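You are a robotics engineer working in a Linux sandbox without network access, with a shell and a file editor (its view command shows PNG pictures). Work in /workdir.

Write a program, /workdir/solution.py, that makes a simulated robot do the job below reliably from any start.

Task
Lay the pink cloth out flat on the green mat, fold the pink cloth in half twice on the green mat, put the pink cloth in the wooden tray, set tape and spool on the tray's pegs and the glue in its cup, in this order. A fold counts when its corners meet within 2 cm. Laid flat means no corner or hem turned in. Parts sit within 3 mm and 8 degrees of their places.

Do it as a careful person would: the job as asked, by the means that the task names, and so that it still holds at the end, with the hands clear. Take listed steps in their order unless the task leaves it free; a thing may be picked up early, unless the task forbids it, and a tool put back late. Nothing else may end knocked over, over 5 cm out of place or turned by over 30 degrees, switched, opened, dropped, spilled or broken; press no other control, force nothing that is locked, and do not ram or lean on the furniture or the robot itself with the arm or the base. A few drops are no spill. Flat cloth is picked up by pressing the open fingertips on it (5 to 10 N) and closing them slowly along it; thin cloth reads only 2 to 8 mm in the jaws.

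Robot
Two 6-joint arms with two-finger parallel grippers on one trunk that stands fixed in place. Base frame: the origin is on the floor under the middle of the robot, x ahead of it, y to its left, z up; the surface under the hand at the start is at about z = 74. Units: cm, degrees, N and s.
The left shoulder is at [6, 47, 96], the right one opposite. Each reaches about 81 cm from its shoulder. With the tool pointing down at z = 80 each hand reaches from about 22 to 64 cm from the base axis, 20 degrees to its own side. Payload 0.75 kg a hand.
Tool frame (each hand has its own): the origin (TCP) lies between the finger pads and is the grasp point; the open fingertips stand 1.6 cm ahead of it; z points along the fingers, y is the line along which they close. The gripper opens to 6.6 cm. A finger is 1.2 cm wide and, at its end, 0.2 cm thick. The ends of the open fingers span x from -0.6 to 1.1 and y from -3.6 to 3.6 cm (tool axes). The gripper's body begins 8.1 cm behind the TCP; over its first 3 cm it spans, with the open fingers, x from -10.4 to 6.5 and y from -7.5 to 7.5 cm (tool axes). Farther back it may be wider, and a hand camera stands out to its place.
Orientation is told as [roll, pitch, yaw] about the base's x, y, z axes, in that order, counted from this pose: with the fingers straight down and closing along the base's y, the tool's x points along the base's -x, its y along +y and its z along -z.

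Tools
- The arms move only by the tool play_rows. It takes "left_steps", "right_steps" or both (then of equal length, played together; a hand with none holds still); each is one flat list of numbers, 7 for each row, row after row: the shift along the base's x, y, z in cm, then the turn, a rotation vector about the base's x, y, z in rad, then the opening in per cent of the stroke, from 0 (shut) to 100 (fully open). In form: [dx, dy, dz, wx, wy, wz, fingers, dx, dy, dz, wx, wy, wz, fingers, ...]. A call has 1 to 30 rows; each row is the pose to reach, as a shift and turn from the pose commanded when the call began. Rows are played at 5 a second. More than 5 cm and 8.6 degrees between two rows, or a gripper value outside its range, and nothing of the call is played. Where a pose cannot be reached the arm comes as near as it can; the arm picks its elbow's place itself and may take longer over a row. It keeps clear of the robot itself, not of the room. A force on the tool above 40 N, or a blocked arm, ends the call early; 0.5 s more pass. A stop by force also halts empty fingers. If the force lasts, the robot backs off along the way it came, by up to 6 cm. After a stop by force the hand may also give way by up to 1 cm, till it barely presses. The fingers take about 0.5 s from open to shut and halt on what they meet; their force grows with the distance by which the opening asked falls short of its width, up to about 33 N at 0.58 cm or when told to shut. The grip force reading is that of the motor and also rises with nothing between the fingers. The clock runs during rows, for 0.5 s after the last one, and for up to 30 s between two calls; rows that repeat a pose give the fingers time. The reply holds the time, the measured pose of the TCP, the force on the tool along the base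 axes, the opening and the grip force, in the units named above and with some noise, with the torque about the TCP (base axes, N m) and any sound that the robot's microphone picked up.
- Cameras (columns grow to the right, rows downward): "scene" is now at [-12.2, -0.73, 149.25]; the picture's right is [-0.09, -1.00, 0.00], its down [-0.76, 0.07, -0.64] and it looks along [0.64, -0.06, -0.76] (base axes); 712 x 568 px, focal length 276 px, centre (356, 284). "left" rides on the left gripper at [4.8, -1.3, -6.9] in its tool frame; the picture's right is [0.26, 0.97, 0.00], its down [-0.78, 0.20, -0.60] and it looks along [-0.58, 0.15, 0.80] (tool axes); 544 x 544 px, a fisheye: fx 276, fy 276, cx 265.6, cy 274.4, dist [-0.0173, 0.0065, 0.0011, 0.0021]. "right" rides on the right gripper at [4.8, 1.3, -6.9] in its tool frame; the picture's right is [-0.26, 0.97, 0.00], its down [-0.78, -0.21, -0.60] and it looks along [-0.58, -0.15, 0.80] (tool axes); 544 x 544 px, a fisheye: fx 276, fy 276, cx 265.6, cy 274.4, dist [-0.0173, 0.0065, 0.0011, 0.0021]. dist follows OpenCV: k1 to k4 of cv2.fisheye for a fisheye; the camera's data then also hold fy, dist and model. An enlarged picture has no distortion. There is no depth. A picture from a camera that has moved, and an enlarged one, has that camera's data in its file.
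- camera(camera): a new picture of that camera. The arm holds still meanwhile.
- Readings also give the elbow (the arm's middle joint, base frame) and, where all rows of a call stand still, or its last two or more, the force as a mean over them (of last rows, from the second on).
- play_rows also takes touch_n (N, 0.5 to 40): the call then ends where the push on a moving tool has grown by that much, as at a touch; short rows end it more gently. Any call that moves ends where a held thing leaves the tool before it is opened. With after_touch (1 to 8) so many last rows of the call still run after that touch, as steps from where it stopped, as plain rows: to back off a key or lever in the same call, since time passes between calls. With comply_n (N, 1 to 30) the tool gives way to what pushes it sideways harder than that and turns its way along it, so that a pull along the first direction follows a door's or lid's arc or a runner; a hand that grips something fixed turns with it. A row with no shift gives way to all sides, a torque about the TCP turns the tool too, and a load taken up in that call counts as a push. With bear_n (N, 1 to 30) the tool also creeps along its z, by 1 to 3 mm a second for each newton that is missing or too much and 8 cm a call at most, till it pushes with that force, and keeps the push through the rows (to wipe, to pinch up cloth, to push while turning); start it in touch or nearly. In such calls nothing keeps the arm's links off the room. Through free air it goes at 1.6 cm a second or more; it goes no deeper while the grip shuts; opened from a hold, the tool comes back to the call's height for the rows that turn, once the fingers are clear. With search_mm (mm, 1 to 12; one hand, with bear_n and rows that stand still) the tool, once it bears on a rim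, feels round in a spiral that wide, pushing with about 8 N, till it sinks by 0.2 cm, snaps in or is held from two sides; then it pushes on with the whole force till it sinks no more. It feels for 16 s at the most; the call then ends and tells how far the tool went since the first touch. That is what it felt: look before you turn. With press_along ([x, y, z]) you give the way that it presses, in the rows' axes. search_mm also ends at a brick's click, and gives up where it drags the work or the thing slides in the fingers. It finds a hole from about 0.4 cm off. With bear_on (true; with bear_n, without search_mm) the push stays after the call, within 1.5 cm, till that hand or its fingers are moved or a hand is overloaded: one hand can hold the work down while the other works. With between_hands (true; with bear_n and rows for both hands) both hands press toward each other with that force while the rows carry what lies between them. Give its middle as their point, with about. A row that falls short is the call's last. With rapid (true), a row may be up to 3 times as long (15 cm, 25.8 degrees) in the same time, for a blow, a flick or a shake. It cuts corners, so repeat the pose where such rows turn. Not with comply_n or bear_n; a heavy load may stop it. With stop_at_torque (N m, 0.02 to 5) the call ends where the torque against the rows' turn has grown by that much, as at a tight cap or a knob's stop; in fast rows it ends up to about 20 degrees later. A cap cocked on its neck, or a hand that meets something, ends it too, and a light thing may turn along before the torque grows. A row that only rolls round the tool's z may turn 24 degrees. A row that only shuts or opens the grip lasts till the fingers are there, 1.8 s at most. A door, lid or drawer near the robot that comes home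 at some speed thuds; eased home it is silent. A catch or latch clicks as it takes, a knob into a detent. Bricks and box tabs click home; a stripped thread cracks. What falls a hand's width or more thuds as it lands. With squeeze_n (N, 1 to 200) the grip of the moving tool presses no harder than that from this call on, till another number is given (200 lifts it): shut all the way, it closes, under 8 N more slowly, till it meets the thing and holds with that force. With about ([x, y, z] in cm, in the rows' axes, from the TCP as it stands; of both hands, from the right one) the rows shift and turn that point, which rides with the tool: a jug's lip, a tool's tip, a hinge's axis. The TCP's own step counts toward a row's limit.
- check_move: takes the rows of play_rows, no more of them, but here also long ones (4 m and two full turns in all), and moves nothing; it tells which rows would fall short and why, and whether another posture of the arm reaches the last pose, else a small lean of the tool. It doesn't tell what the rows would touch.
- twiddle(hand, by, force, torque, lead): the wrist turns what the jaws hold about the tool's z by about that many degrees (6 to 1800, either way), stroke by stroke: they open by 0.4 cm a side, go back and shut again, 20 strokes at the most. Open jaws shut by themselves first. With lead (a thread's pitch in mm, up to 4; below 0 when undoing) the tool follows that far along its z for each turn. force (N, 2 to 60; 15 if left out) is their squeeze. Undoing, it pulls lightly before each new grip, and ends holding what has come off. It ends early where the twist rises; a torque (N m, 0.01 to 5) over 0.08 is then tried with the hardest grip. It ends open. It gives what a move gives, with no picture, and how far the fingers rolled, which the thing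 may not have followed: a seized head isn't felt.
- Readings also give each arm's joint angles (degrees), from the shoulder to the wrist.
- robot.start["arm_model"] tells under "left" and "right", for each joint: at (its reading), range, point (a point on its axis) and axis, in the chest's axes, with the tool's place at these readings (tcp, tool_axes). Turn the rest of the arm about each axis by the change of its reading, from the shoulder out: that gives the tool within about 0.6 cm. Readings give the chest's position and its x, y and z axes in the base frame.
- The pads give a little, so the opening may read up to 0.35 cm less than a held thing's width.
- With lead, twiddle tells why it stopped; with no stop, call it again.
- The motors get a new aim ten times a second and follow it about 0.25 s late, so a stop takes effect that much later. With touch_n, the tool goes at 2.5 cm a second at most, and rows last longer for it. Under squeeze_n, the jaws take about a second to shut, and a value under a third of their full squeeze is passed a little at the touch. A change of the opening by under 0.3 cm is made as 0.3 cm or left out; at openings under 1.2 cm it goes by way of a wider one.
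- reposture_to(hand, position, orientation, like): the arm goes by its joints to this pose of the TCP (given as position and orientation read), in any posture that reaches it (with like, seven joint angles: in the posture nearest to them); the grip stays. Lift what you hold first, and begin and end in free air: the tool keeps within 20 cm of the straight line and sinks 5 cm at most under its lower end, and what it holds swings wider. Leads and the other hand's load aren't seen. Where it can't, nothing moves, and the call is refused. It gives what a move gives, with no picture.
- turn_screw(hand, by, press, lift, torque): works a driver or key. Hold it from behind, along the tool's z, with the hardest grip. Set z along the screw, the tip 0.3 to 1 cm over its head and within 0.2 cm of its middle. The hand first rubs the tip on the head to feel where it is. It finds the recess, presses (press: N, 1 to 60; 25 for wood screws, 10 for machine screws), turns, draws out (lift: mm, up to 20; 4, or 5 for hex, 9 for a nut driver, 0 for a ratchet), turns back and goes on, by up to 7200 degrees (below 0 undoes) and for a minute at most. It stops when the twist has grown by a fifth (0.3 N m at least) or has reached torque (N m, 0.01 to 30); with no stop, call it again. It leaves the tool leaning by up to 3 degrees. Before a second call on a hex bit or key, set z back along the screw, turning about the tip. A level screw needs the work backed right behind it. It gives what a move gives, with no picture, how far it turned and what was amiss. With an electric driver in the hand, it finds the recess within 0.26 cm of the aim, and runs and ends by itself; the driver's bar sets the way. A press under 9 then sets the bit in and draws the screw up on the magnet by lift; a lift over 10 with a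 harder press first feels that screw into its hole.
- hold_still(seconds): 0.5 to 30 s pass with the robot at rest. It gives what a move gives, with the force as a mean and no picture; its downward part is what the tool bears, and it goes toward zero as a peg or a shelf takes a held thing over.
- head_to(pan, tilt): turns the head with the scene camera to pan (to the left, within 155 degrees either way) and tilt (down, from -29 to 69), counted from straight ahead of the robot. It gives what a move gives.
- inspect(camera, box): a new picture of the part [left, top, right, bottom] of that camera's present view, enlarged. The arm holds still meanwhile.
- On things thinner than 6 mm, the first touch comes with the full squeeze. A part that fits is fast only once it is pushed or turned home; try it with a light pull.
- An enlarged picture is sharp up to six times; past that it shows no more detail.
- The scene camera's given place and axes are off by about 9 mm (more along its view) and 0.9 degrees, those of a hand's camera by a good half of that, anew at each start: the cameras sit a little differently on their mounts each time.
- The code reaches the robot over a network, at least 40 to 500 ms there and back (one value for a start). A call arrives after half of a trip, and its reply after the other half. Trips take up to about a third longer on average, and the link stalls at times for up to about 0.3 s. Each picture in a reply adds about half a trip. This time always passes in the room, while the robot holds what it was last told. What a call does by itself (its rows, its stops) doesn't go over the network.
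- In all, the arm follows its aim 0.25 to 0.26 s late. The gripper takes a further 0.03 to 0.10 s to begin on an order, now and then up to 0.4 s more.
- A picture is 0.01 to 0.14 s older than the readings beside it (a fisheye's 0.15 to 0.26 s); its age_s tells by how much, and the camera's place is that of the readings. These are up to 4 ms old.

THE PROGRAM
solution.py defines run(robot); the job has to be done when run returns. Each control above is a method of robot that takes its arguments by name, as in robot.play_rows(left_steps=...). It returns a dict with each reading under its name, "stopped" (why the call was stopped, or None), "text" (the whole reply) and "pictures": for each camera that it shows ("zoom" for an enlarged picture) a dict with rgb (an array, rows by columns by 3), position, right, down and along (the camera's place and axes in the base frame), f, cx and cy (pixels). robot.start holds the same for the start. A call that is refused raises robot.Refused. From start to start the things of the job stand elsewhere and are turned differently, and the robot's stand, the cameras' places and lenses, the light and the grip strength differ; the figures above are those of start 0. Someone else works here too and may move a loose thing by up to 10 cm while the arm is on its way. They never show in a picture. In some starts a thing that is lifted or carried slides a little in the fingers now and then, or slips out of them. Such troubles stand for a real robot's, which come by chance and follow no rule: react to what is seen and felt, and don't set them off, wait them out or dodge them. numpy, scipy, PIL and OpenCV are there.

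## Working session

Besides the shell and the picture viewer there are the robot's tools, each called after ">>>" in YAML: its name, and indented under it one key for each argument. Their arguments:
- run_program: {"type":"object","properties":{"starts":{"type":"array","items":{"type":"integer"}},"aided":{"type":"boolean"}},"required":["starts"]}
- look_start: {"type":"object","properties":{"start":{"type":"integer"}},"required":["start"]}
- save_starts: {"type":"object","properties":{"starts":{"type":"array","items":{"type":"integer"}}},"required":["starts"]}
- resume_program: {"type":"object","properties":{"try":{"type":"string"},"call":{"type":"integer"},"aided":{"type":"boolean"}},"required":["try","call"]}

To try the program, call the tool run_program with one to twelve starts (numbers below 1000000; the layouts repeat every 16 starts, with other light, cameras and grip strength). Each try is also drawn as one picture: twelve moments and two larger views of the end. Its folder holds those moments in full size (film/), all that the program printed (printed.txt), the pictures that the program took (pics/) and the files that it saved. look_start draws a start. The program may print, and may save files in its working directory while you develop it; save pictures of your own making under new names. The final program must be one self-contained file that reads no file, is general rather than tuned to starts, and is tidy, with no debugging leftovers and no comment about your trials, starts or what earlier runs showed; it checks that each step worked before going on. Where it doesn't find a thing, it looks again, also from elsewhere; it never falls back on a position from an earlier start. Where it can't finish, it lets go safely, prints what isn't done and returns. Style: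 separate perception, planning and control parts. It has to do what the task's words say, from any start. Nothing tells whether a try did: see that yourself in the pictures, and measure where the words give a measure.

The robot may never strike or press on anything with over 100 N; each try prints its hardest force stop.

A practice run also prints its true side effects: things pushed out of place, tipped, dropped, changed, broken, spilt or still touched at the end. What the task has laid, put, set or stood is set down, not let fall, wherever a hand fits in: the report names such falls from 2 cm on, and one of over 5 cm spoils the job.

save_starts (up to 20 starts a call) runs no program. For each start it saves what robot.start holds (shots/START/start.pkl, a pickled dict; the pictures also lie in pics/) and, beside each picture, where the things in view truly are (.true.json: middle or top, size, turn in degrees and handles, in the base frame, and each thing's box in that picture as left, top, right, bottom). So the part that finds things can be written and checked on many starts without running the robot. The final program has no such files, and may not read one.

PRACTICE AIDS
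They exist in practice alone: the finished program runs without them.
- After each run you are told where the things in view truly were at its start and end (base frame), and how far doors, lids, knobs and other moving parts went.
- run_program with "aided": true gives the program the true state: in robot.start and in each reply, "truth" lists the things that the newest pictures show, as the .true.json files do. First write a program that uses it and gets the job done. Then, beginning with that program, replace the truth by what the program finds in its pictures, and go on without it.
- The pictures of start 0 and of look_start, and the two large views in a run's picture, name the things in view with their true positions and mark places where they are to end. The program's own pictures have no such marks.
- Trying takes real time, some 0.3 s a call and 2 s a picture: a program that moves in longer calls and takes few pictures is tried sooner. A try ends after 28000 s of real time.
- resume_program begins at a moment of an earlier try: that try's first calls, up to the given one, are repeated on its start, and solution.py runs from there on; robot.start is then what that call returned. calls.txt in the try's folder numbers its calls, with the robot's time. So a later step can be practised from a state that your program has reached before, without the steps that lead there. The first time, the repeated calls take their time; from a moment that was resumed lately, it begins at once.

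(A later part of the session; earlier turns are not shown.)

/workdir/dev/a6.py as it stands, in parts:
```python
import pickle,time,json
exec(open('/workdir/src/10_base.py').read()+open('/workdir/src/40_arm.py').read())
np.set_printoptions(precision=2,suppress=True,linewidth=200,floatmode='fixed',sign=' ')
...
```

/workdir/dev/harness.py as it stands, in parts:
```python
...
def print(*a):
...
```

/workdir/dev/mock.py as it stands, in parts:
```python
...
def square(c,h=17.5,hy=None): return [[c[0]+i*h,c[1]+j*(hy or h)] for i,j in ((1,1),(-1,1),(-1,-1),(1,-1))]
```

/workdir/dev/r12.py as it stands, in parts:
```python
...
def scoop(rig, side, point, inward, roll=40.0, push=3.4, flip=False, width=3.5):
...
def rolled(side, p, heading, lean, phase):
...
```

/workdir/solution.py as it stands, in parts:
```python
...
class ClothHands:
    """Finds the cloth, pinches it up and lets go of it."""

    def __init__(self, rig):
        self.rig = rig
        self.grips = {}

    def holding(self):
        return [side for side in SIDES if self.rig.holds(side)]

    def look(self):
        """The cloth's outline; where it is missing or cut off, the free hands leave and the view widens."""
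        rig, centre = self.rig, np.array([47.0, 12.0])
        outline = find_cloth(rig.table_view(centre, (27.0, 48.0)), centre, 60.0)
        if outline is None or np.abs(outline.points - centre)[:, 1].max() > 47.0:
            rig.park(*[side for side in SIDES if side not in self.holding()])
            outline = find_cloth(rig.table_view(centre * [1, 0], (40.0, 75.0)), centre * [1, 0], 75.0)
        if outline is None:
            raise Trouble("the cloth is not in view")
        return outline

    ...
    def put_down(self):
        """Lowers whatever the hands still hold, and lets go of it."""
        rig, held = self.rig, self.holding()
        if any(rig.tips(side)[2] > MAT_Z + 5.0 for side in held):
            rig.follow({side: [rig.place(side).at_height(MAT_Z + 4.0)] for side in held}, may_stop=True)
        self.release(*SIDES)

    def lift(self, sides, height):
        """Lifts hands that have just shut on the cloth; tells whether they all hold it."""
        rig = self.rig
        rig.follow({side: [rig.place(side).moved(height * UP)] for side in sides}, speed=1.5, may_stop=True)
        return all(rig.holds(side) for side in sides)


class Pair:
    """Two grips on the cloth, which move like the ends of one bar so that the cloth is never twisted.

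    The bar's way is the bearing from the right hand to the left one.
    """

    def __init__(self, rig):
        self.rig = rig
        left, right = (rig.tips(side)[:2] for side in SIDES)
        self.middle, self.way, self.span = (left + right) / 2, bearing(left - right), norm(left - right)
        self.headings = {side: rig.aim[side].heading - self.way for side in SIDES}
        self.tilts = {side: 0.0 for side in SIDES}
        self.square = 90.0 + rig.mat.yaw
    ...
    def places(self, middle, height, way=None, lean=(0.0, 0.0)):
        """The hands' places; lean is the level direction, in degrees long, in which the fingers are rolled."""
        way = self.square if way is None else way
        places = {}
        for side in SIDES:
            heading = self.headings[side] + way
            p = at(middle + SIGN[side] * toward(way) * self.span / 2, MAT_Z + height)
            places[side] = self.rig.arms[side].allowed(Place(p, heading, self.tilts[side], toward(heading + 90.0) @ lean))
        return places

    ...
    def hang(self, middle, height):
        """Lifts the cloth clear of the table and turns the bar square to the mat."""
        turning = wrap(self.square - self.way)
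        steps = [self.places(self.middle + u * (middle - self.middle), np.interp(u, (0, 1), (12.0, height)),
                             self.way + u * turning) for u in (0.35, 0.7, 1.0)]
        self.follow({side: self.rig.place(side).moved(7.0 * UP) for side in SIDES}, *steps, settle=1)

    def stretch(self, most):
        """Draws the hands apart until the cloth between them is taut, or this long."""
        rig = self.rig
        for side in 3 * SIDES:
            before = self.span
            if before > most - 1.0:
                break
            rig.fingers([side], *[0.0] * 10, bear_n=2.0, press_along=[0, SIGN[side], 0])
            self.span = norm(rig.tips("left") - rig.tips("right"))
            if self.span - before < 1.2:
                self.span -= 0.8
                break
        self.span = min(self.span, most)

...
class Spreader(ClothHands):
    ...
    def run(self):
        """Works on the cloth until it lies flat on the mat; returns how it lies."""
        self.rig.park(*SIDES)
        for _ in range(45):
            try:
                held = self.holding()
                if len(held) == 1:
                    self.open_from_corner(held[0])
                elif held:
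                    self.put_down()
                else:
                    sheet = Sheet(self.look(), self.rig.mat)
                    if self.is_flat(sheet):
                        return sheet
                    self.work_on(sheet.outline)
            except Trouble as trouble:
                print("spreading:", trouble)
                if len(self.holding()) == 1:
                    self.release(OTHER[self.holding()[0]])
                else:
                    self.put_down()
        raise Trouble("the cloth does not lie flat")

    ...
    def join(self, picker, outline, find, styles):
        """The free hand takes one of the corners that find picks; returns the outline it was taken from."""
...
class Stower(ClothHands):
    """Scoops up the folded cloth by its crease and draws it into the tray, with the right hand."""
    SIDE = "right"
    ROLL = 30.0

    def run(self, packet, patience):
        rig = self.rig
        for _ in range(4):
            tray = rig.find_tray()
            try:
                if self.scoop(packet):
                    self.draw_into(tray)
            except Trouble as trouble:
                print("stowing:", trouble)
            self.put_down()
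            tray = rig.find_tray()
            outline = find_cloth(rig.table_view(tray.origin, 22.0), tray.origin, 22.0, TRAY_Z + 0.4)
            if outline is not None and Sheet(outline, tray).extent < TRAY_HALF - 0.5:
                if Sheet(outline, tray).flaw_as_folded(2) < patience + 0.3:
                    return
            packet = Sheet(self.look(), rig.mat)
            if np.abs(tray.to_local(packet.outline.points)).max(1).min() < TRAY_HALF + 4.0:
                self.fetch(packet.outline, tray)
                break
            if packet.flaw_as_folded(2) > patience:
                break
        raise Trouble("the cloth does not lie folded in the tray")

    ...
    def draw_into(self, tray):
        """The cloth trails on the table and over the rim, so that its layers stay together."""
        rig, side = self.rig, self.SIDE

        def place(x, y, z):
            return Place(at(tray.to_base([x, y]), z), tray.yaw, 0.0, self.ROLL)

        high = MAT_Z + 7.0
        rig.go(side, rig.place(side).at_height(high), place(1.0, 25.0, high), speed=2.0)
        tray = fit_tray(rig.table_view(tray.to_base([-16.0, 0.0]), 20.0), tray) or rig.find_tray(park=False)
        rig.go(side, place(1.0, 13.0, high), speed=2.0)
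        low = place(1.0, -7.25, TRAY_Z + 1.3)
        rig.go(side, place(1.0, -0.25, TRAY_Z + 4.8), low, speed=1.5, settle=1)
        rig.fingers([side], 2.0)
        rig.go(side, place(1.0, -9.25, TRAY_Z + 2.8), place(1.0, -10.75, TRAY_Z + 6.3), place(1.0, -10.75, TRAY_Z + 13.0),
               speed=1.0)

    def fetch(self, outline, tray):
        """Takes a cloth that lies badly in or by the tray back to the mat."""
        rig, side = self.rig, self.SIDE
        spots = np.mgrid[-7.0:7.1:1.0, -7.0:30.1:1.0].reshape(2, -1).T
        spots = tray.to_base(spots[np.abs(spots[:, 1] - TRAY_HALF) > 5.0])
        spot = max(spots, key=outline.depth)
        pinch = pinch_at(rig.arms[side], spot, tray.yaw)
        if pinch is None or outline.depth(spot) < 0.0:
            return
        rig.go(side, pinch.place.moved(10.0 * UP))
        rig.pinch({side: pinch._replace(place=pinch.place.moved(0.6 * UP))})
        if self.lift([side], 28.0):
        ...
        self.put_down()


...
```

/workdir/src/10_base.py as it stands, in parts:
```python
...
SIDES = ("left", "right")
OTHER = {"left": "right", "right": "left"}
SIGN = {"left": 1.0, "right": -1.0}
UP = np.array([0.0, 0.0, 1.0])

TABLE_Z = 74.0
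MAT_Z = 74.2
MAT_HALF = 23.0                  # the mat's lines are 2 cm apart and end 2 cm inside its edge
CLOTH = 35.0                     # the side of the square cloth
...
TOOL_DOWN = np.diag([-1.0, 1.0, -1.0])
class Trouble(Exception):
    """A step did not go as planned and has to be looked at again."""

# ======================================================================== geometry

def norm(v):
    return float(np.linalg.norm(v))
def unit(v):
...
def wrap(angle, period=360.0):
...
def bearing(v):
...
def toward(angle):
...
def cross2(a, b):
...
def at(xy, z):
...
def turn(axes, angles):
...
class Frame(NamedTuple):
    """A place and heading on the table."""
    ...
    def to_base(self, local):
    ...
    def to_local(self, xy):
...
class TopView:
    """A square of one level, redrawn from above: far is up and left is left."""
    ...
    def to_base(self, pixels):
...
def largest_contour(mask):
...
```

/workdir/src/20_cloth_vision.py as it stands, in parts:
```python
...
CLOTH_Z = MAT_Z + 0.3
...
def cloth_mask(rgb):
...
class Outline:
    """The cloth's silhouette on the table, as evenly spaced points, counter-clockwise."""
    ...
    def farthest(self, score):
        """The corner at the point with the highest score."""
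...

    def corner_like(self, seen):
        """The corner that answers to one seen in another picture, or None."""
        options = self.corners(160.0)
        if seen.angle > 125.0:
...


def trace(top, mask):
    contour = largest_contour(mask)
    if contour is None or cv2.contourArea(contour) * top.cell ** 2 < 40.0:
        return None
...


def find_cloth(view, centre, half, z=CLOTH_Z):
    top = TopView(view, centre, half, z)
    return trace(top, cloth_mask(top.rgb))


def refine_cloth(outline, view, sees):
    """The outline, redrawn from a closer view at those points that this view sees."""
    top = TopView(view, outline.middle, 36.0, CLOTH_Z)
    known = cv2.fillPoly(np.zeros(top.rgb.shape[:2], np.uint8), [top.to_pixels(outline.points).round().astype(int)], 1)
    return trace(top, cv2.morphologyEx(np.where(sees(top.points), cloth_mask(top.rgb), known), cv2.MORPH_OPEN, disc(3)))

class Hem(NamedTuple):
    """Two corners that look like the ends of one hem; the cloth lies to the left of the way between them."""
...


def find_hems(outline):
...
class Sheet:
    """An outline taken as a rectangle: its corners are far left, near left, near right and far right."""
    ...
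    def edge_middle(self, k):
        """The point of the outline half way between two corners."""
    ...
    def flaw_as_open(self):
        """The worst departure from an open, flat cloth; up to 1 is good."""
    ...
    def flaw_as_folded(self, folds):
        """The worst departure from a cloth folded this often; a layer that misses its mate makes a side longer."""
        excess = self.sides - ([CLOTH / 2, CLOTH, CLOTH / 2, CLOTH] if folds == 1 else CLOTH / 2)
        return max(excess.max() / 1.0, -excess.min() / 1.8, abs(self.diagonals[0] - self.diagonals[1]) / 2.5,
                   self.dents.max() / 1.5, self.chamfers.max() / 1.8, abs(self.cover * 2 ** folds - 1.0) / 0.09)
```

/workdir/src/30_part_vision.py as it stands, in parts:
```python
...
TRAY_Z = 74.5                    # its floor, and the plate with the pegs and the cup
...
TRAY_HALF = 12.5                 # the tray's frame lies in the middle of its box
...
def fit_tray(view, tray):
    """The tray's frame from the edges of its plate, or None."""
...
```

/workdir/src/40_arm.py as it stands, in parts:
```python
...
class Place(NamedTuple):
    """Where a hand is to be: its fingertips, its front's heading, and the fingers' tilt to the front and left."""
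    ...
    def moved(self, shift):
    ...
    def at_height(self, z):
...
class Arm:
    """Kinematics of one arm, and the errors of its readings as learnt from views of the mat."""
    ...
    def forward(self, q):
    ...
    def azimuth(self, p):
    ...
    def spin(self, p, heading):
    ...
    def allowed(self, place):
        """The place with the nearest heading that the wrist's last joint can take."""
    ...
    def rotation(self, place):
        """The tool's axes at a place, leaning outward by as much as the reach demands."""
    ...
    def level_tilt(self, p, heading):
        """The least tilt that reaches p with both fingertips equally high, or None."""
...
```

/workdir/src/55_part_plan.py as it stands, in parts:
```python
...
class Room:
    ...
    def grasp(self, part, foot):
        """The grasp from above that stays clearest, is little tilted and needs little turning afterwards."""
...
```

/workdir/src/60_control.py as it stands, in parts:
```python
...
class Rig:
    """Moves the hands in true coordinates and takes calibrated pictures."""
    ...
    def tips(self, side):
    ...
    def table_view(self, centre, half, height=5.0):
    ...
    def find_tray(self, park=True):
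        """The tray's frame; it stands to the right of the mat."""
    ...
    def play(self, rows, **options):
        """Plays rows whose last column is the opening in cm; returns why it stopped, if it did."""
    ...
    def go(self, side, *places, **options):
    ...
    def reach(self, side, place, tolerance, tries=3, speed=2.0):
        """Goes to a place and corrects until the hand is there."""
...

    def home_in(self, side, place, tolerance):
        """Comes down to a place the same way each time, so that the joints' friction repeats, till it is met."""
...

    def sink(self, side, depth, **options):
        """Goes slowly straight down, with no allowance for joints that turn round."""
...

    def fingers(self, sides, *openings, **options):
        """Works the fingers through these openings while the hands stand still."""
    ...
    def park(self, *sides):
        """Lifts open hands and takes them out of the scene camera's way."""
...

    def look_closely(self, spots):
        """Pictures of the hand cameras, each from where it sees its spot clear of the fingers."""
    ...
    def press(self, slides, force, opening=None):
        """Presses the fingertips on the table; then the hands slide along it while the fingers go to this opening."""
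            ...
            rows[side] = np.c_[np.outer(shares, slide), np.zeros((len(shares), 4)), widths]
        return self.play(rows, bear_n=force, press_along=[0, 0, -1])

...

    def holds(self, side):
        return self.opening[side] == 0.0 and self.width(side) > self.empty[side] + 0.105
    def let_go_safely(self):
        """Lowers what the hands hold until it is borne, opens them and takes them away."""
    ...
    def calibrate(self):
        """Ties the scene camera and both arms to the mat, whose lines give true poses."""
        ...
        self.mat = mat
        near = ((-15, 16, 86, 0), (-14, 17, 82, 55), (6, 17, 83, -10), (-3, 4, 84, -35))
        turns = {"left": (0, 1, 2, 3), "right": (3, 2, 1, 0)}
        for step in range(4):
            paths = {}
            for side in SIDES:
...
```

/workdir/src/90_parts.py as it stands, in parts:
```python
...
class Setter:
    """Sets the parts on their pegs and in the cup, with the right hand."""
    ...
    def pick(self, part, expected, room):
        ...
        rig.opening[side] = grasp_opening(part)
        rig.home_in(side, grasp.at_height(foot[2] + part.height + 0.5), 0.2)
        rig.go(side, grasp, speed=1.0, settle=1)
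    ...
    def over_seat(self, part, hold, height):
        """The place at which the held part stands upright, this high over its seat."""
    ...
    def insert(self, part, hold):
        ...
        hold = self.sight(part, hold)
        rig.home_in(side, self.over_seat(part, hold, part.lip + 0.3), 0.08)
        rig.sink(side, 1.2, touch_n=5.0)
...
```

```bash
cd /workdir && mkdir -p old && cp -r src old/src_v1 && cat > src/50_plan.py <<'EOF'


# ======================================================================== planning: cloth

PINCH_WIDTH = 6.2
HEM_INSET = 2.4                  # from a hem to the fingertips that pinch along it
CORNER_BERTH = 8.0               # a pinch that is nearer to a corner leaves it curled
END_BERTH = 10.0                 # from the end of an open cloth to the pinches on its side hems


class Spot(NamedTuple):
    """A point just inside an edge of the cloth, and the way inward from that edge."""
    xy: np.ndarray
    inward: np.ndarray


def spot_beside(outline, corner, way, distance, inset=HEM_INSET):
    """The spot this far along the edge that leaves a corner counter-clockwise (1) or clockwise (-1)."""
    edge = np.roll(outline.points, -np.linalg.norm(outline.points - corner.xy, axis=1).argmin(), 0)[::way]
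    lengths = np.linalg.norm(edge - corner.xy, axis=1)
    ends = np.array([edge[np.argmax(lengths > distance + k * PINCH_WIDTH / 2)] for k in (-1, 1)])
    inward = toward(bearing(ends[1] - ends[0]) + way * 90.0)
    shift = max(np.arange(1.0, 6.0, 0.1),
                key=lambda s: min(inset, *(outline.depth(end + s * inward) for end in ends)) - 0.1 * s)
    return Spot(ends.mean(0) + shift * inward, inward)


def spots_beside(outline, corners, inset=HEM_INSET, across=None):
    """The spots next to these corners; of each corner's two, that whose edge runs more across a direction is first."""
    spots = []
    for corner in corners:
        pair = [spot_beside(outline, corner, way, CORNER_BERTH, inset) for way in (1, -1)]
        if across is not None:
            pair.sort(key=lambda spot: -abs(spot.inward @ unit(across - corner.xy)))
        spots += pair
    return spots


def standing_on(xy, heading, tilt):
    """The place at which the fingertips' lowest edge touches the mat at this point."""
    edge = turn("ZY", [heading, -tilt]) @ TOOL_DOWN @ [0.55 * np.clip(tilt / 6.0, -1.0, 1.0), 0.0, 0.0]
    return Place(at(xy, MAT_Z) - edge, heading, tilt)


def plan_touch(arm, xy, heading):
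    """The most upright place with both fingertips on the mat about this point, or None if it is out of reach."""
    tilt = arm.level_tilt(at(xy, MAT_Z + 3.0), heading)
    if tilt is None or abs(arm.spin(xy, heading)) > Arm.MOST_SPIN:
        return None
    return standing_on(xy, heading, tilt)


def plan_pinch(arm, spot, swings=(0, 180, 20, -20, 160, -160)):
    """The place for a pinch that closes along the spot's edge, or None; the hand faces inward if it can."""
    options = [(abs(place.tilt) + abs(arm.spin(place.p, place.heading)) / 4.0 + 8.0 * rank, place)
               for rank, swing in enumerate(swings)
               if (place := plan_touch(arm, spot.xy, bearing(spot.inward) + swing))]
    return min(options, key=lambda option: option[0])[1] if options else None


def heap_corners(outline):
    """Corners of a heap; sharp ones that stand out come first."""
    corners = outline.corners(150.0) or [outline.farthest(lambda p: -p[:, 0])]
    return sorted(corners, key=lambda c: max(c.angle, 55.0) - 3.0 * norm(c.xy - outline.middle))


def far_tip(outline, grip):
    return outline.farthest(lambda p: np.linalg.norm(p - grip, axis=1))


def trailing_corners(outline, grip, other):
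    """Corners of a cloth laid down from two hands; those next to the first hand's corner come first."""
    along = unit(other - grip)
    depth = np.abs(cross2(along, outline.points - grip))

    def rank(corner):
        offset = corner.xy - grip
        return (-abs(cross2(along, offset)) + 0.35 * (offset @ along) + max(corner.angle - 100.0, 0.0) / 15.0
                + 2.0 * max(norm(offset) - CLOTH + 1.0, 0.0))

    corners = [c for c in outline.corners(155.0) if norm(c.xy - grip) > 17.0
               and abs(cross2(along, c.xy - grip)) > 0.6 * depth.max()]
    return sorted(corners, key=rank)


class End(NamedTuple):
    """One end of an open cloth: the bearing that it faces, and each hand's spot on a side hem."""
    facing: float
    spots: dict


def reachable_ends(outline, arms, avoid=None):
    """The ends that both hands can take; clear and near ones come first, one that faces the bearing to avoid last."""
    ends = []
    for hem in find_hems(outline) if outline.area > 0.45 * CLOTH ** 2 else ():
        facing = wrap(bearing(hem.second.xy - hem.first.xy) - 90.0)
        spots = [spot_beside(outline, hem.first, -1, END_BERTH), spot_beside(outline, hem.second, 1, END_BERTH)]
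        spots = dict(zip(SIDES, spots[::-1] if abs(facing) < 60.0 else spots))
        if (hem.doubt < 11.0 and norm(spots["left"].xy - spots["right"].xy) > 22.5
                and all(plan_pinch(arms[side], spot) for side, spot in spots.items())):
            avoided = avoid is not None and abs(wrap(facing - avoid)) < 45.0
            sideways = abs(wrap(facing, 180.0)) > 45.0
            ends.append((hem.doubt + 4.0 * avoided + 4.0 * sideways, End(facing, spots)))
    return [end for _, end in sorted(ends, key=lambda option: option[0])]


def room_on_mat(mat, handy, half_size):
    """The middle, nearest to a handy point, for a thing that is to lie well within the mat."""
    room = MAT_HALF - 2.5 - np.asarray(half_size)
    return mat.to_base(np.clip(mat.to_local(handy), -room, room))


def plan_pull(sheet, mat, way, goal):
    """Where each hand presses by a corner of the near (-1) or far (1) end, and where it slides to.

    The slide takes up the cloth's slack, and draws it on toward the goal for its middle.
    """
    corners = mat.to_local(sheet.corners)
    held, free = (corners[[1, 2]], corners[[0, 3]])[::-way]
    goal = mat.to_local(goal)
    taut = (way * free[:, 0]).max() + CLOTH
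    end = min(max(taut + 1.2, way * goal[0] + CLOTH / 2), MAT_HALF - 0.5)
    middle = free[:, 1].mean() + np.clip(goal[1] - free[:, 1].mean(), -1.0, 1.0) * min(max(end - taut, 0.0) / 4.0, 2.0)
    slides = {}
    for side, corner in zip(SIDES, held):
        inward = np.array([-1.7 * way, -1.8 * SIGN[side]])
        target = np.array([way * end, middle + SIGN[side] * (CLOTH / 2 + 0.7)])
        start = max((mat.to_base(corner + k * inward) for k in (1.0, 1.3, 1.6, 2.0)),
                    key=lambda xy: min(sheet.outline.depth(xy), 1.3))
        slides[side] = start, start + mat.to_base(target) - mat.to_base(corner)
    return slides


def scoop_place(arm, point, inward, roll, width):
    """The hand, leaning back, with its lower fingertip just over the table before this point of an edge."""
    place = Place(at(point - 1.3 * inward, MAT_Z + 0.7), bearing(inward) - 90.0, 0.0, roll)
    R = arm.rotation(place)
    return place.moved(R[:, 1] * np.sign(R[2, 1]) * width / 2 + 0.6 * abs(R[2, 0]) * UP)


def sideways_place(side, p, heading, lean, phase=0.0):
    """A hand that leans to its own side, and is turned about its fingers by phase, its top going forward."""
    R = turn("ZYX", [heading, 0.0, -SIGN[side] * lean]) @ TOOL_DOWN @ turn("z", -SIGN[side] * phase)
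    heading, pitch, roll = Rotation.from_matrix(R @ TOOL_DOWN).as_euler("ZYX", degrees=True)
    return Place(p, heading, -pitch, roll)
EOF
python3 - <<'EOF'
import re
p='/workdir/src/60_control.py'; s=open(p).read()
a=s.index('    def home_in(self'); b=s.index('    def sink(self')
s=s[:a]+'''    def home_in(self, places, tolerance, slack=0.0):
        """Comes down to places the same way each time, so that the joints' friction repeats, till they are met.

        Up to slack is borne in other directions than that in which the fingers close.
        """
        def is_met(side, place):
            miss = self.tips(side) - place.p
            return abs(miss[:2] @ toward(place.heading + 90.0)) < tolerance and norm(miss) < max(tolerance, slack)

        for _ in range(4):
            backs = {side: at(0.8 * toward(self.arms[side].azimuth(p.p) + 140.0), 1.1) for side, p in places.items()}
            self.follow({side: [p.moved(backs[side])._replace(roll=p.roll + 1.5), p] for side, p in places.items()},
                        speed=0.7, settle=1)
            places = {side: place for side, place in places.items() if not is_met(side, place)}
            if not places:
                break

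'''+s[b:]
a=s.index('    def look_closely(self'); b=s.index('    def holds(self')
s=s[:a]+'''    def press(self, slides, force):
        """Presses the fingertips on the table and slides them along it."""
        steps = int(np.clip(max(map(norm, slides.values())) / 0.7, 7, 17))
        shares = np.r_[np.zeros(11), np.linspace(0.0, 1.0, steps + 1)[1:], 1.0, 1.0]
        rows = {side: [[*(share * slide), 0, 0, 0, 0, self.opening[side]] for share in shares]
                for side, slide in slides.items()}
        return self.play(rows, bear_n=force, press_along=DOWNWARD)

    def gather(self, sides, force, opening=0.0):
        """Presses the open fingertips on the table and closes them slowly along it."""
        width = self.opening[sides[0]]
        closing = np.linspace(width, opening, 1 + math.ceil((width - opening) / 0.9))
        if self.fingers(sides, *[width] * 11, *closing, opening, opening, bear_n=force, press_along=DOWNWARD):
            self.fingers(sides, opening, opening)

    def shut(self, side):
        if self.fingers([side], 0.0):
            self.fingers([side], 0.0)

'''+s[b:]
s=s.replace('''        near = ((-15, 16, 86, 0), (-14, 17, 82, 55), (6, 17, 83, -10), (-3, 4, 84, -35))
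        turns = {"left": (0, 1, 2, 3), "right": (3, 2, 1, 0)}
        for step in range(4):
''','''        near = ((-15, 16, 86, 0), (-14, 17, 82, 55), (6, 17, 83, -10), (-3, 15, 79, -45), (-3, 4, 84, -35))
        turns = {"left": (0, 1, 2, 3, 4), "right": (4, 3, 2, 1, 0)}
        for step in range(len(near)):
''')
open(p,'w').write(s)
p='/workdir/src/10_base.py'; s=open(p).read()
s=s.replace('''UP = np.array([0.0, 0.0, 1.0])
''','''UP = np.array([0.0, 0.0, 1.0])
DOWNWARD = [0, 0, -1]
''')
open(p,'w').write(s)
p='/workdir/src/90_parts.py'; s=open(p).read()
s=s.replace("rig.home_in(side, grasp.at_height(foot[2] + part.height + 0.5), 0.2)","rig.home_in({side: grasp.at_height(foot[2] + part.height + 0.5)}, 0.2)")
s=s.replace("rig.home_in(side, self.over_seat(part, hold, part.lip + 0.3), 0.08)","rig.home_in({side: self.over_seat(part, hold, part.lip + 0.3)}, 0.08)")
s=s.replace("press_along=[0, 0, -1]","press_along=DOWNWARD")
open(p,'w').write(s)
p='/workdir/src/20_cloth_vision.py'; s=open(p).read()
a=s.index('\n    def corner_like(self'); b=s.index('\n\ndef trace(')
s=s[:a]+'''
    def holds(self, other, margin):
        """Whether another outline lies within this one, but for a margin."""
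        return min(self.depth(point) for point in other.points[::5]) > -margin
'''+s[b:]
a=s.index('def trace('); b=s.index('class Hem(')
s=s[:a]+'''def find_cloth(view, centre, half, z=CLOTH_Z):
    top = TopView(view, centre, half, z)
    contour = largest_contour(cloth_mask(top.rgb))
    if contour is None or cv2.contourArea(contour) * top.cell ** 2 < 40.0:
        return None
    return Outline(top.to_base(cv2.approxPolyDP(contour, 1.0, True)[:, 0]))


'''+s[b:]
s=s.replace('''        excess = self.sides - ([CLOTH / 2, CLOTH, CLOTH / 2, CLOTH] if folds == 1 else CLOTH / 2)
''','''        long = (self.sides > self.sides.mean()) & (folds == 1)
        excess = self.sides - np.where(long, CLOTH, CLOTH / 2)
''')
open(p,'w').write(s)
EOF
cat > src/70_spread.py <<'EOF'


# ======================================================================== the job: cloth

class ClothHands:
    """Finds the cloth, pinches it up and lets go of it."""

    def __init__(self, rig):
        self.rig = rig

    def holding(self):
        return [side for side in SIDES if self.rig.holds(side)]

    def look(self):
        """The cloth's outline; where it is missing or cut off, the free hands leave and the view widens."""
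        rig, centre = self.rig, np.array([47.0, 12.0])
        outline = find_cloth(rig.table_view(centre, (27.0, 48.0)), centre, 60.0)
        if outline is None or np.abs(outline.points - centre)[:, 1].max() > 47.0:
            rig.park(*[side for side in SIDES if side not in self.holding()])
            outline = find_cloth(rig.table_view(centre * [1, 0], (40.0, 75.0)), centre * [1, 0], 75.0)
        if outline is None:
            raise Trouble("the cloth is not in view")
        return outline

    def hover(self, outline, places, opening, height=3.0):
        """Takes hands to just over these places, and makes sure that a loose cloth still lies as it did."""
        rig, loose = self.rig, not self.holding()
        paths = {side: [rig.place(side).at_height(max(rig.tips(side)[2], MAT_Z + 9.0)), place.moved(9.0 * UP),
                        place.moved(height * UP)] for side, place in places.items()}
        rig.follow(paths, opening=opening)
        if loose:
            now = find_cloth(rig.table_view(outline.middle, 32.0), outline.middle, 36.0)
            if now is not None and not outline.holds(now, 1.3):
                raise Trouble("the cloth has been moved")

    def take(self, outline, places, exact=False):
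        """Pinches the cloth up at these places, one a hand; tells whether all hands hold it."""
        rig = self.rig
        self.hover(outline, places, PINCH_WIDTH)
        low = {side: place.moved(0.5 * UP) for side, place in places.items()}
        if exact:
            rig.home_in(low, 0.12, slack=0.4)
        else:
            rig.follow({side: [place] for side, place in low.items()}, speed=1.2, settle=1)
        rig.gather(list(places), 6.0)
        return self.lift(places, 3.0)

    def lift(self, sides, height):
        """Lifts hands that have just shut on the cloth; tells whether they all hold it."""
        rig = self.rig
        rig.follow({side: [rig.place(side).moved(height * UP)] for side in sides}, speed=1.5, may_stop=True)
        return all(rig.holds(side) for side in sides)

    def release(self, *sides, park=True):
        self.rig.fingers(sides, PINCH_WIDTH)
        if park:
            self.rig.park(*sides)

    def put_down(self):
        """Lowers whatever the hands still hold, and lets go of it."""
        rig, held = self.rig, self.holding()
        if any(rig.tips(side)[2] > MAT_Z + 4.0 for side in held):
            rig.follow({side: [rig.place(side).at_height(MAT_Z + 3.0)] for side in held}, may_stop=True)
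        self.release(*SIDES)


class Pair:
    """Two grips on the cloth, which move like the ends of one bar so that the cloth is never twisted.

    The bar's way is the bearing from the right hand to the left one.
    """

    def __init__(self, rig):
        self.rig = rig
        left, right = (rig.tips(side)[:2] for side in SIDES)
        self.middle, self.way, self.span = (left + right) / 2, bearing(left - right), norm(left - right)
        self.headings = {side: rig.aim[side].heading - self.way for side in SIDES}
        self.square = 90.0 + rig.mat.yaw

    def has_ahead(self, point):
        """Whether a point lies on the bar's right, which is ahead once the bar is square."""
        return cross2(toward(self.way), point - self.middle) < 0

    def places(self, middle, height, way=None, lean=(0.0, 0.0)):
        """The hands' places; lean is the level direction, in degrees long, in which the fingers are rolled."""
        way = self.square if way is None else way
        places = {}
        for side in SIDES:
            heading = self.headings[side] + way
            p = at(middle + SIGN[side] * toward(way) * self.span / 2, MAT_Z + height)
            places[side] = self.rig.arms[side].allowed(Place(p, heading, 0.0, toward(heading + 90.0) @ lean))
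        return places

    def follow(self, *steps, **options):
        self.rig.follow({side: [step[side] for step in steps] for side in SIDES}, **options)
        if not all(self.rig.holds(side) for side in SIDES):
            raise Trouble("the cloth has slipped out")

    def hang(self, middle, height):
        """Lifts the cloth clear of the table and turns the bar square to the mat."""
        turning = wrap(self.square - self.way)
        steps = [self.places(self.middle + u * (middle - self.middle), np.interp(u, (0, 1), (12.0, height)),
                             self.way + u * turning) for u in (0.35, 0.7, 1.0)]
        self.follow({side: self.rig.place(side).moved(6.0 * UP) for side in SIDES}, *steps, settle=1)

    def stretch(self, most):
        """Draws the hands apart until the cloth between them is taut, or this long."""
        rig = self.rig
        for side in 3 * SIDES:
            before = self.span
            if before > most - 2.0:
                self.span = max(before, min(before + 1.0, most))
                return
            rig.fingers([side], *[0.0] * 10, bear_n=2.0, press_along=[0, SIGN[side], 0])
            self.span = norm(rig.tips("left") - rig.tips("right"))
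            if self.span - before < 1.2:
                self.span -= 0.5
                return

    def leave(self, shift):
        """Opens the fingers a little, draws them off the cloth by a level shift, and takes the hands away."""
        rig = self.rig
        rig.fingers(SIDES, 2.5)
        rig.follow({side: [rig.place(side).moved(at(shift, rise)) for rise in (2.5, 8.0)] for side in SIDES}, speed=1.5)
        rig.park(*SIDES)


class Spreader(ClothHands):
    """Opens the cloth out by hanging it up and laying it down as a trail, then pulls it smooth."""

    def __init__(self, rig):
        super().__init__(rig)
        self.goal = room_on_mat(rig.mat, (45.5, -2.0), CLOTH / 2)
        self.lays = 0            # tries at laying from an end since the cloth was last taken as a heap
        self.pulls = 0           # pulls since the last lay
        self.near_misses = 0     # lays that left the cloth nearly flat
        self.heaps = 0           # times that it was taken as a heap
        self.held_end = None     # the bearing that the end held last faces

    def run(self):
        """Works on the cloth until it lies flat on the mat."""
        self.rig.park(*SIDES)
        for _ in range(40):
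            try:
                sheet = Sheet(self.look(), self.rig.mat)
                if self.is_flat(sheet) and self.is_placed(sheet):
                    return
                self.work_on(sheet)
            except Trouble as trouble:
                print("spreading:", trouble)
                self.put_down()
        raise Trouble("the cloth does not lie flat")

    def is_flat(self, sheet):
        """Handling leaves creases, so that small flaws count for less after several lays."""
        return sheet.flaw_as_open() < min(0.8 + 0.15 * self.near_misses, 1.6)

    def is_placed(self, sheet):
        return sheet.extent < MAT_HALF - 0.3 and norm(sheet.corners.mean(0) - self.goal) < 5.0

    def work_on(self, sheet):
        ends = reachable_ends(sheet.outline, self.rig.arms, self.held_end)
        beyond, aside = (sheet.corners.mean(0) - self.goal) @ turn("z", self.rig.mat.yaw)[:2, :2]
        nearly_flat = sheet.flaw_as_open() < 2.5
        if nearly_flat and self.pulls < 2 and abs(aside) < 3.0:
            self.pull(sheet, -1 if beyond > 0 else 1)
        elif ends and self.lays < 5:
            self.near_misses += nearly_flat
            self.lays += 1
            self.lay_from_end(sheet.outline, ends[0])
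        else:
            self.lays, self.heaps = 0, self.heaps + 1
            self.lay_out(self.find_diagonal(sheet.outline))

    def take_one_of(self, side, outline, find):
        """One hand pinches up one of the spots that find picks from an outline."""
        for tries in range(3):
            places = [place for spot in find(outline) if (place := plan_pinch(self.rig.arms[side], spot))]
            if not places:
                break
            if self.take(outline, {side: places[tries % len(places)]}):
                return
            self.release(side)
            outline = self.look()
        raise Trouble("the hand found no hold")

    def trail(self, side):
        """Hangs the cloth from one hand and lays it down behind that hand; returns its outline."""
        rig, sign = self.rig, SIGN[side]
        top, low = np.array([27.0, -sign * 13.0, 119.0]), np.array([62.0, sign * 20.0, MAT_Z + 2.0])
        top, low = (Place(p, -sign * 47.0) for p in (top, low))
        rig.go(side, rig.place(side).at_height(max(rig.tips(side)[2], 100.0)), top, settle=3)
        rig.go(side, low.moved(at(4.0 * unit((top.p - low.p)[:2]), 1.5)), low, speed=3.0)
        outline = self.look()
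        if not rig.holds(side) or outline.depth(low.p) < -12.0:
            raise Trouble("the cloth has slipped out")
        return outline

    def find_diagonal(self, outline):
        """Passes the trail's tip from hand to hand until both hold far corners; returns the hand that took last."""
        side = "left" if outline.middle[1] > 0 else "right"
        self.take_one_of(side, outline, lambda o: np.roll(np.array(
            spots_beside(o, heap_corners(o), 3.5), object), 1 - self.heaps, 0).tolist())
        for least in (34.0, 30.0, 25.0, 25.0):
            outline, grip = self.trail(side), self.rig.tips(side)[:2]
            short = norm(far_tip(outline, grip).xy - grip) < least
            if short:
                self.release(side)
                outline = self.look()
            side = OTHER[side]
            self.take_one_of(side, outline, lambda o: spots_beside(o, [far_tip(o, grip)]))
            if not short:
                return side
        raise Trouble("the cloth stays bunched")

    def lay_out(self, keeper):
        """Lays the cloth from both hands; one of them takes a trailing corner in turn, until a whole end trails."""
        rig = self.rig
        for lays in range(3):
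            picker, pair = OTHER[keeper], Pair(rig)
            y = 1.0 + SIGN[keeper] * np.clip(14.5 - pair.span / 2, 0.0, 3.0)
            pair.hang(np.array([32.0, y]), CLOTH)
            pair.stretch(CLOTH - 5.0)
            pair.follow(pair.places(np.array([26.0, y]), CLOTH), settle=4)
            pair.follow(*[pair.places(np.array([x, y]), z) for x, z in ((27.0, CLOTH - 4.0), (52.0, 6.0), (62.0, 2.0))],
                        speed=2.5)
            outline, grip, other = self.look(), rig.tips(keeper)[:2], rig.tips(picker)[:2]
            if lays == 2 or any(abs(end.facing) > 140.0 for end in reachable_ends(outline, rig.arms)):
                break
            self.release(picker, park=False)
            self.take_one_of(picker, outline, lambda o: spots_beside(o, trailing_corners(o, grip, other), across=grip))
            keeper = picker
        self.held_end, self.pulls = 0.0, 2
        self.release(*SIDES)

    def lay_from_end(self, outline, end):
        """Hangs the cloth from its side hems and lays its long part, then its short part outward with some slack."""
        rig = self.rig
        if not self.take(outline, {side: plan_pinch(rig.arms[side], spot) for side, spot in end.spots.items()}):
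            raise Trouble("a side hem is not in the hand")
        pair = Pair(rig)
        way = 1 if pair.has_ahead(pair.middle + toward(end.facing)) else -1
        back = -way * toward(rig.mat.yaw)
        body, flap = CLOTH - END_BERTH - PINCH_WIDTH / 2, END_BERTH - PINCH_WIDTH / 2
        stop = self.goal + back * (CLOTH / 2 + 1.5 - body + 0.35 * flap)
        start = stop + (body + 3.0) * back
        start[0] = np.clip(start[0], 24.5, 72.0)
        pair.hang(self.goal, body + 4.0)
        pair.stretch(CLOTH - 2 * HEM_INSET + 1.0)
        pair.follow(pair.places(start, body + 2.5), settle=3)
        pair.follow(pair.places(start - 4.0 * back, body - 2.0), pair.places(stop + 4.0 * back, flap + 3.5),
                    pair.places(stop, flap + 1.3, lean=-15.0 * back), speed=2.5, settle=1)
        pair.follow(pair.places(stop + 0.42 * flap * back, 0.7 * flap, lean=-15.0 * back),
                    pair.places(stop + 0.7 * flap * back, 1.5, lean=-15.0 * back), speed=1.5, settle=1)
        pair.leave(np.zeros(2))
        self.held_end, self.pulls = bearing(-back), 0
        self.pull(Sheet(self.look(), rig.mat), way)

    def pull(self, sheet, way):
        """Shut fingertips press lightly on the corners of the near (-1) or far (1) end and draw them outward."""
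        rig, self.pulls = self.rig, self.pulls + 1
        slides, places = plan_pull(sheet, rig.mat, way, self.goal), {}
        for side, (start, end) in slides.items():
            outer = max(start, end, key=lambda xy: norm(xy - rig.arms[side].shoulder[:2]))
            place = plan_touch(rig.arms[side], outer, rig.arms[side].azimuth(outer))
            if place is None or sheet.outline.depth(start) < 0.5 or norm(end - start) > 24.0:
                return
            places[side] = standing_on(start, place.heading, place.tilt)
        self.hover(sheet.outline, places, 0.0)
        rig.follow({side: [place.moved(0.8 * UP)] for side, place in places.items()}, speed=1.2, settle=1)
        rig.press({side: end - start for side, (start, end) in slides.items()}, 2.0)
        rig.park(*SIDES)
EOF
python3 - <<'EOF'
p='/workdir/src/70_spread.py'; s=open(p).read()
s=s.replace('''        self.take_one_of(side, outline, lambda o: np.roll(np.array(
            spots_beside(o, heap_corners(o), 3.5), object), 1 - self.heaps, 0).tolist())
''','''        self.take_one_of(side, outline, lambda o: spots_beside(o, heap_corners(o), 3.5), self.heaps)
        self.heaps += 1
''').replace('''            self.lays, self.heaps = 0, self.heaps + 1
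''','''            self.lays = 0
''').replace('''    def take_one_of(self, side, outline, find):
        """One hand pinches up one of the spots that find picks from an outline."""
        for tries in range(3):
''','''    def take_one_of(self, side, outline, find, first=0):
        """One hand pinches up one of the spots that find picks from an outline, trying them in turn."""
        for tries in range(first, first + 3):
''')
open(p,'w').write(s)
EOF
cat > src/75_fold.py <<'EOF'


class Folder(ClothHands):
    """Folds the open cloth into a strip, and the strip into a packet."""
    HANG = CLOTH / 2 - 3.0       # from the fingertips to the hems, where the cloth hangs by its middle
    ARCH = (5.0, 4.0)            # the arch's place, along the strip and inward from its open corners
    TAIL = 2.0                   # from the strip's end to the grips that carry it
    BITES = {"left": 2.4, "right": 1.5}

    def __init__(self, rig, patience):
        super().__init__(rig)
        self.patience = patience

    def checked(self, folds):
        """How the cloth lies, if it is folded truly this often."""
        sheet = Sheet(self.look(), self.rig.mat)
        if (sheet.flaw_as_folded(folds) if folds else sheet.flaw_as_open() / 1.7) > self.patience:
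            raise Spoilt(f"the cloth does not lie true after {folds} folds")
        return sheet

    def attempt(self, step, folds):
        """Does a step on the cloth, which is folded this often; again after a mishap that left it so."""
        for _ in range(4):
            sheet = self.checked(folds)
            try:
                return step(sheet)
            except Trouble as trouble:
                print("folding:", trouble)
                self.put_down()
        raise Spoilt("the cloth could not be picked up")

    def run(self):
        self.attempt(self.fold_once, 0)
        self.attempt(self.fold_again, 1)
        if self.checked(2).extent > MAT_HALF:
            raise Spoilt("the folded cloth is not on the mat")

    def fold_once(self, sheet):
        """Hangs the cloth by the middles of its side hems, and lays both halves down with the crease in front."""
        rig, back = self.rig, toward(self.rig.mat.yaw)
        spots = {side: Spot(sheet.edge_middle(k) + HEM_INSET * sheet.inwards[k], sheet.inwards[k])
                 for side, k in zip(SIDES, (0, 2))}
        places = {side: plan_pinch(rig.arms[side], spot, [0]) for side, spot in spots.items()}
        if sheet.extent > MAT_HALF or not all(places.values()):
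            raise Spoilt("the cloth is out of place")
        if not self.take(sheet.outline, places, exact=True):
            raise Trouble("a side hem is not in the hand")
        pair = Pair(rig)
        pair.span += 1.5
        end = room_on_mat(rig.mat, (43.75, -5.5), (CLOTH / 4, CLOTH / 2)) - (CLOTH / 4 - 1.5) * back
        pair.follow(pair.places(pair.middle, 8.0, pair.way), pair.places(pair.middle, self.HANG + 3.8, pair.way),
                    pair.places(end + (self.HANG + 0.5) * back, self.HANG + 2.8), speed=2.5, settle=4)
        arc = [pair.places(end + (self.HANG + 0.5) * (1.0 - math.sin(a)) * back, 1.0 + (self.HANG - 0.5) * math.cos(a),
                           lean=45.0 * a / 1.37 * back) for a in (0.0, 0.35, 0.7, 1.05, 1.37)]
        pair.follow(*arc, pair.places(end, 1.5, lean=45.0 * back), speed=1.3, settle=1)
        pair.leave(-2.5 * back)

    def fold_again(self, strip):
        """Turns the strip lengthwise, takes its near end by the faces, and turns that over onto the far end."""
        goal = room_on_mat(self.rig.mat, (45.5, -3.0), (CLOTH / 2, CLOTH / 4))
        if norm(strip.corners.mean(0) - goal) > 2.0 or strip.sides[0] < strip.sides[1]:
            self.turn_strip(strip, goal)
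            strip = self.checked(1)
        self.take_open_corners(strip)
        self.take_crease_end(strip)
        self.turn_over(strip)

    def turn_strip(self, strip, goal):
        """Shut fingertips press lightly on the strip and slide it to the goal, its crease to the right."""
        rig, middle, k = self.rig, strip.corners.mean(0), int(strip.sides[0] > strip.sides[1])
        way = bearing(strip.middles[k] - strip.middles[k + 2]) % 360.0

        def places(u, heights):
            now = way + u * (180.0 + rig.mat.yaw - way)
            return {side: Place(at(middle + u * (goal - middle) + SIGN[side] * (11.0 + 0.3 * u) * toward(now), z),
                                now - (260.0 if side == "left" else 90.0)) for side, z in zip(SIDES, heights)}

        self.hover(strip.outline, places(0.0, [MAT_Z] * 2), 0.0)
        rig.follow({side: [place] for side, place in places(0.0, [MAT_Z + 0.9] * 2).items()}, speed=1.2, settle=1)
        pressing = dict(bear_n=2.0, press_along=DOWNWARD)
        rig.fingers(SIDES, *[0.0] * 8, **pressing)
        steps = [places(u, [rig.tips(side)[2] for side in SIDES]) for u in np.linspace(0.0, 1.0, 7)[1:]]
        rig.follow({side: [step[side] for step in steps] for side in SIDES}, speed=1.3, **pressing)
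        rig.park(*SIDES)

    def take_open_corners(self, strip):
        """The right hand raises an arch in both layers; the left one slips a finger under it and on to the corners."""
        rig, (along, inside), bite = self.rig, self.ARCH, self.BITES["left"]
        corner = Frame(strip.corners[1], bearing(strip.inwards[0]) + 90.0)

        def blade(x, depth, height, width=4.2):
            """The left hand with its lower fingertip here."""
            place = sideways_place("left", at(corner.to_base([x, -depth]), MAT_Z + height), corner.yaw, 55.0)
            across = rig.arms["left"].rotation(place)[:, 1]
            return place.moved(across * np.sign(across[2]) * width / 2)

        arch = standing_on(corner.to_base([along, -inside]), corner.yaw + 90.0, 30.0)
        self.hover(strip.outline, {"left": blade(along, -9.0, 0.5), "right": arch}, 6.4)
        rig.home_in({"right": arch.moved(0.5 * UP)}, 0.25, slack=0.4)
        rig.gather(["right"], 8.0, 3.6)
        along = corner.to_local(rig.tips("right"))[0]
        rig.go("left", blade(along, -3.0, 1.2), blade(along, -1.5, 0.35), opening=4.2, speed=1.5, settle=2)
        rig.reach("left", blade(along, -1.5, 0.35), 0.2, tries=1)
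        rig.go("left", blade(along, bite + 0.1, 0.35), speed=0.8, settle=1, may_stop=True)
        rig.fingers(["right"], 4.5)
        rig.go("right", *[rig.place("right").moved(at(d * strip.inwards[0], z)) for d, z in ((3.0, 5.0), (20.0, 10.0))],
               speed=2.5)
        rig.go("left", blade(self.TAIL, bite + 0.1, 0.55), speed=0.8, settle=1, may_stop=True)
        rig.go("left", *[blade(self.TAIL, bite + 0.1, 0.65, width) for width in (2.0, 1.0)], opening=2.0, speed=0.8)
        rig.shut("left")
        if not rig.holds("left"):
            raise Trouble("the open corners are not in the hand")

    def take_crease_end(self, strip):
        now, inward = Sheet(self.look(), self.rig.mat), strip.inwards[2]
        point = now.corners[2] + (self.TAIL + 0.2) * toward(bearing(inward) - 90.0)
        self.scoop(point - now.outline.depth(point) * inward, inward, 35.0, 3.8)
        if not self.rig.holds("right"):
            raise Trouble("the crease is not in the hand")

    def turn_over(self, strip):
        rig, yaw = self.rig, self.rig.mat.yaw
        ahead, left = toward(yaw), toward(yaw + 90.0)
        span = strip.sides[1] - sum(self.BITES.values())

        def carry(*steps, **options):
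            """Each step gives the left hand's point and height, and how far both hands have turned over."""
            rig.follow({side: [sideways_place(side, at(xy - k * span * left, MAT_Z + z), yaw, 45.0, phase)
                               for xy, z, phase in steps] for k, side in enumerate(SIDES)}, **options)
            if len(self.holding()) < 2:
                raise Trouble("the strip has slipped out")

        first = rig.tips("left")[:2]
        raised = strip.corners[0] - self.BITES["left"] * left - (CLOTH - 1.0) * ahead
        carry((first, 4.0, 10.0), ((first + raised) / 2, 9.5, 40.0), (raised, 15.0, 70.0), speed=1.7, settle=2)
        goal = Sheet(self.look(), rig.mat).corners[0] - self.TAIL * ahead - self.BITES["left"] * left
        carry(*[(goal - short * ahead, z, phase) for short, z, phase in
                ((13.0, 13.0, 100.0), (7.0, 9.5, 125.0), (2.5, 5.5, 148.0), (0.5, 3.0, 160.0))], speed=1.5, settle=1)
        carry((goal, 1.8, 160.0), speed=1.0, settle=1)
        rig.fingers(SIDES, 1.2)
        rig.follow({side: [rig.place(side).moved(at(SIGN[side] * d * left, z)) for d, z in ((2.0, 1.0), (4.0, 2.0), (6.0, 6.0))]
                    for side in SIDES}, speed=1.2)
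        rig.park(*SIDES)


class Stower(ClothHands):
    """Scoops up the folded cloth by its crease and draws it into the tray, with the right hand."""
    SIDE = "right"
    ROLL = 30.0

    def run(self, patience):
        rig = self.rig
        for _ in range(4):
            packet, tray = Sheet(self.look(), rig.mat), rig.find_tray()
            if np.abs(tray.to_local(packet.outline.points)).max(1).min() < TRAY_HALF + 4.0:
                self.fetch(packet.outline, tray)
                break
            if packet.flaw_as_folded(2) > patience + 0.3:
                break
            try:
                self.take_packet(packet)
                self.draw_into(tray)
            except Trouble as trouble:
                print("stowing:", trouble)
            self.put_down()
            if self.is_stowed(patience):
                return
        raise Spoilt("the cloth does not lie folded in the tray")

    def is_stowed(self, patience):
        tray = self.rig.find_tray()
        outline = find_cloth(self.rig.table_view(tray.origin, 22.0), tray.origin, 22.0, TRAY_Z + 0.4)
        packet = outline and Sheet(outline, tray)
        return bool(packet) and packet.extent < TRAY_HALF - 0.5 and packet.flaw_as_folded(2) < patience + 0.3

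    def take_packet(self, packet):
        point, inward = packet.edge_middle(2), packet.inwards[2]
        self.hover(packet.outline, {self.SIDE: scoop_place(self.rig.arms[self.SIDE], point, inward, self.ROLL, 3.5)}, 3.5)
        self.scoop(point, inward, self.ROLL, 4.2)
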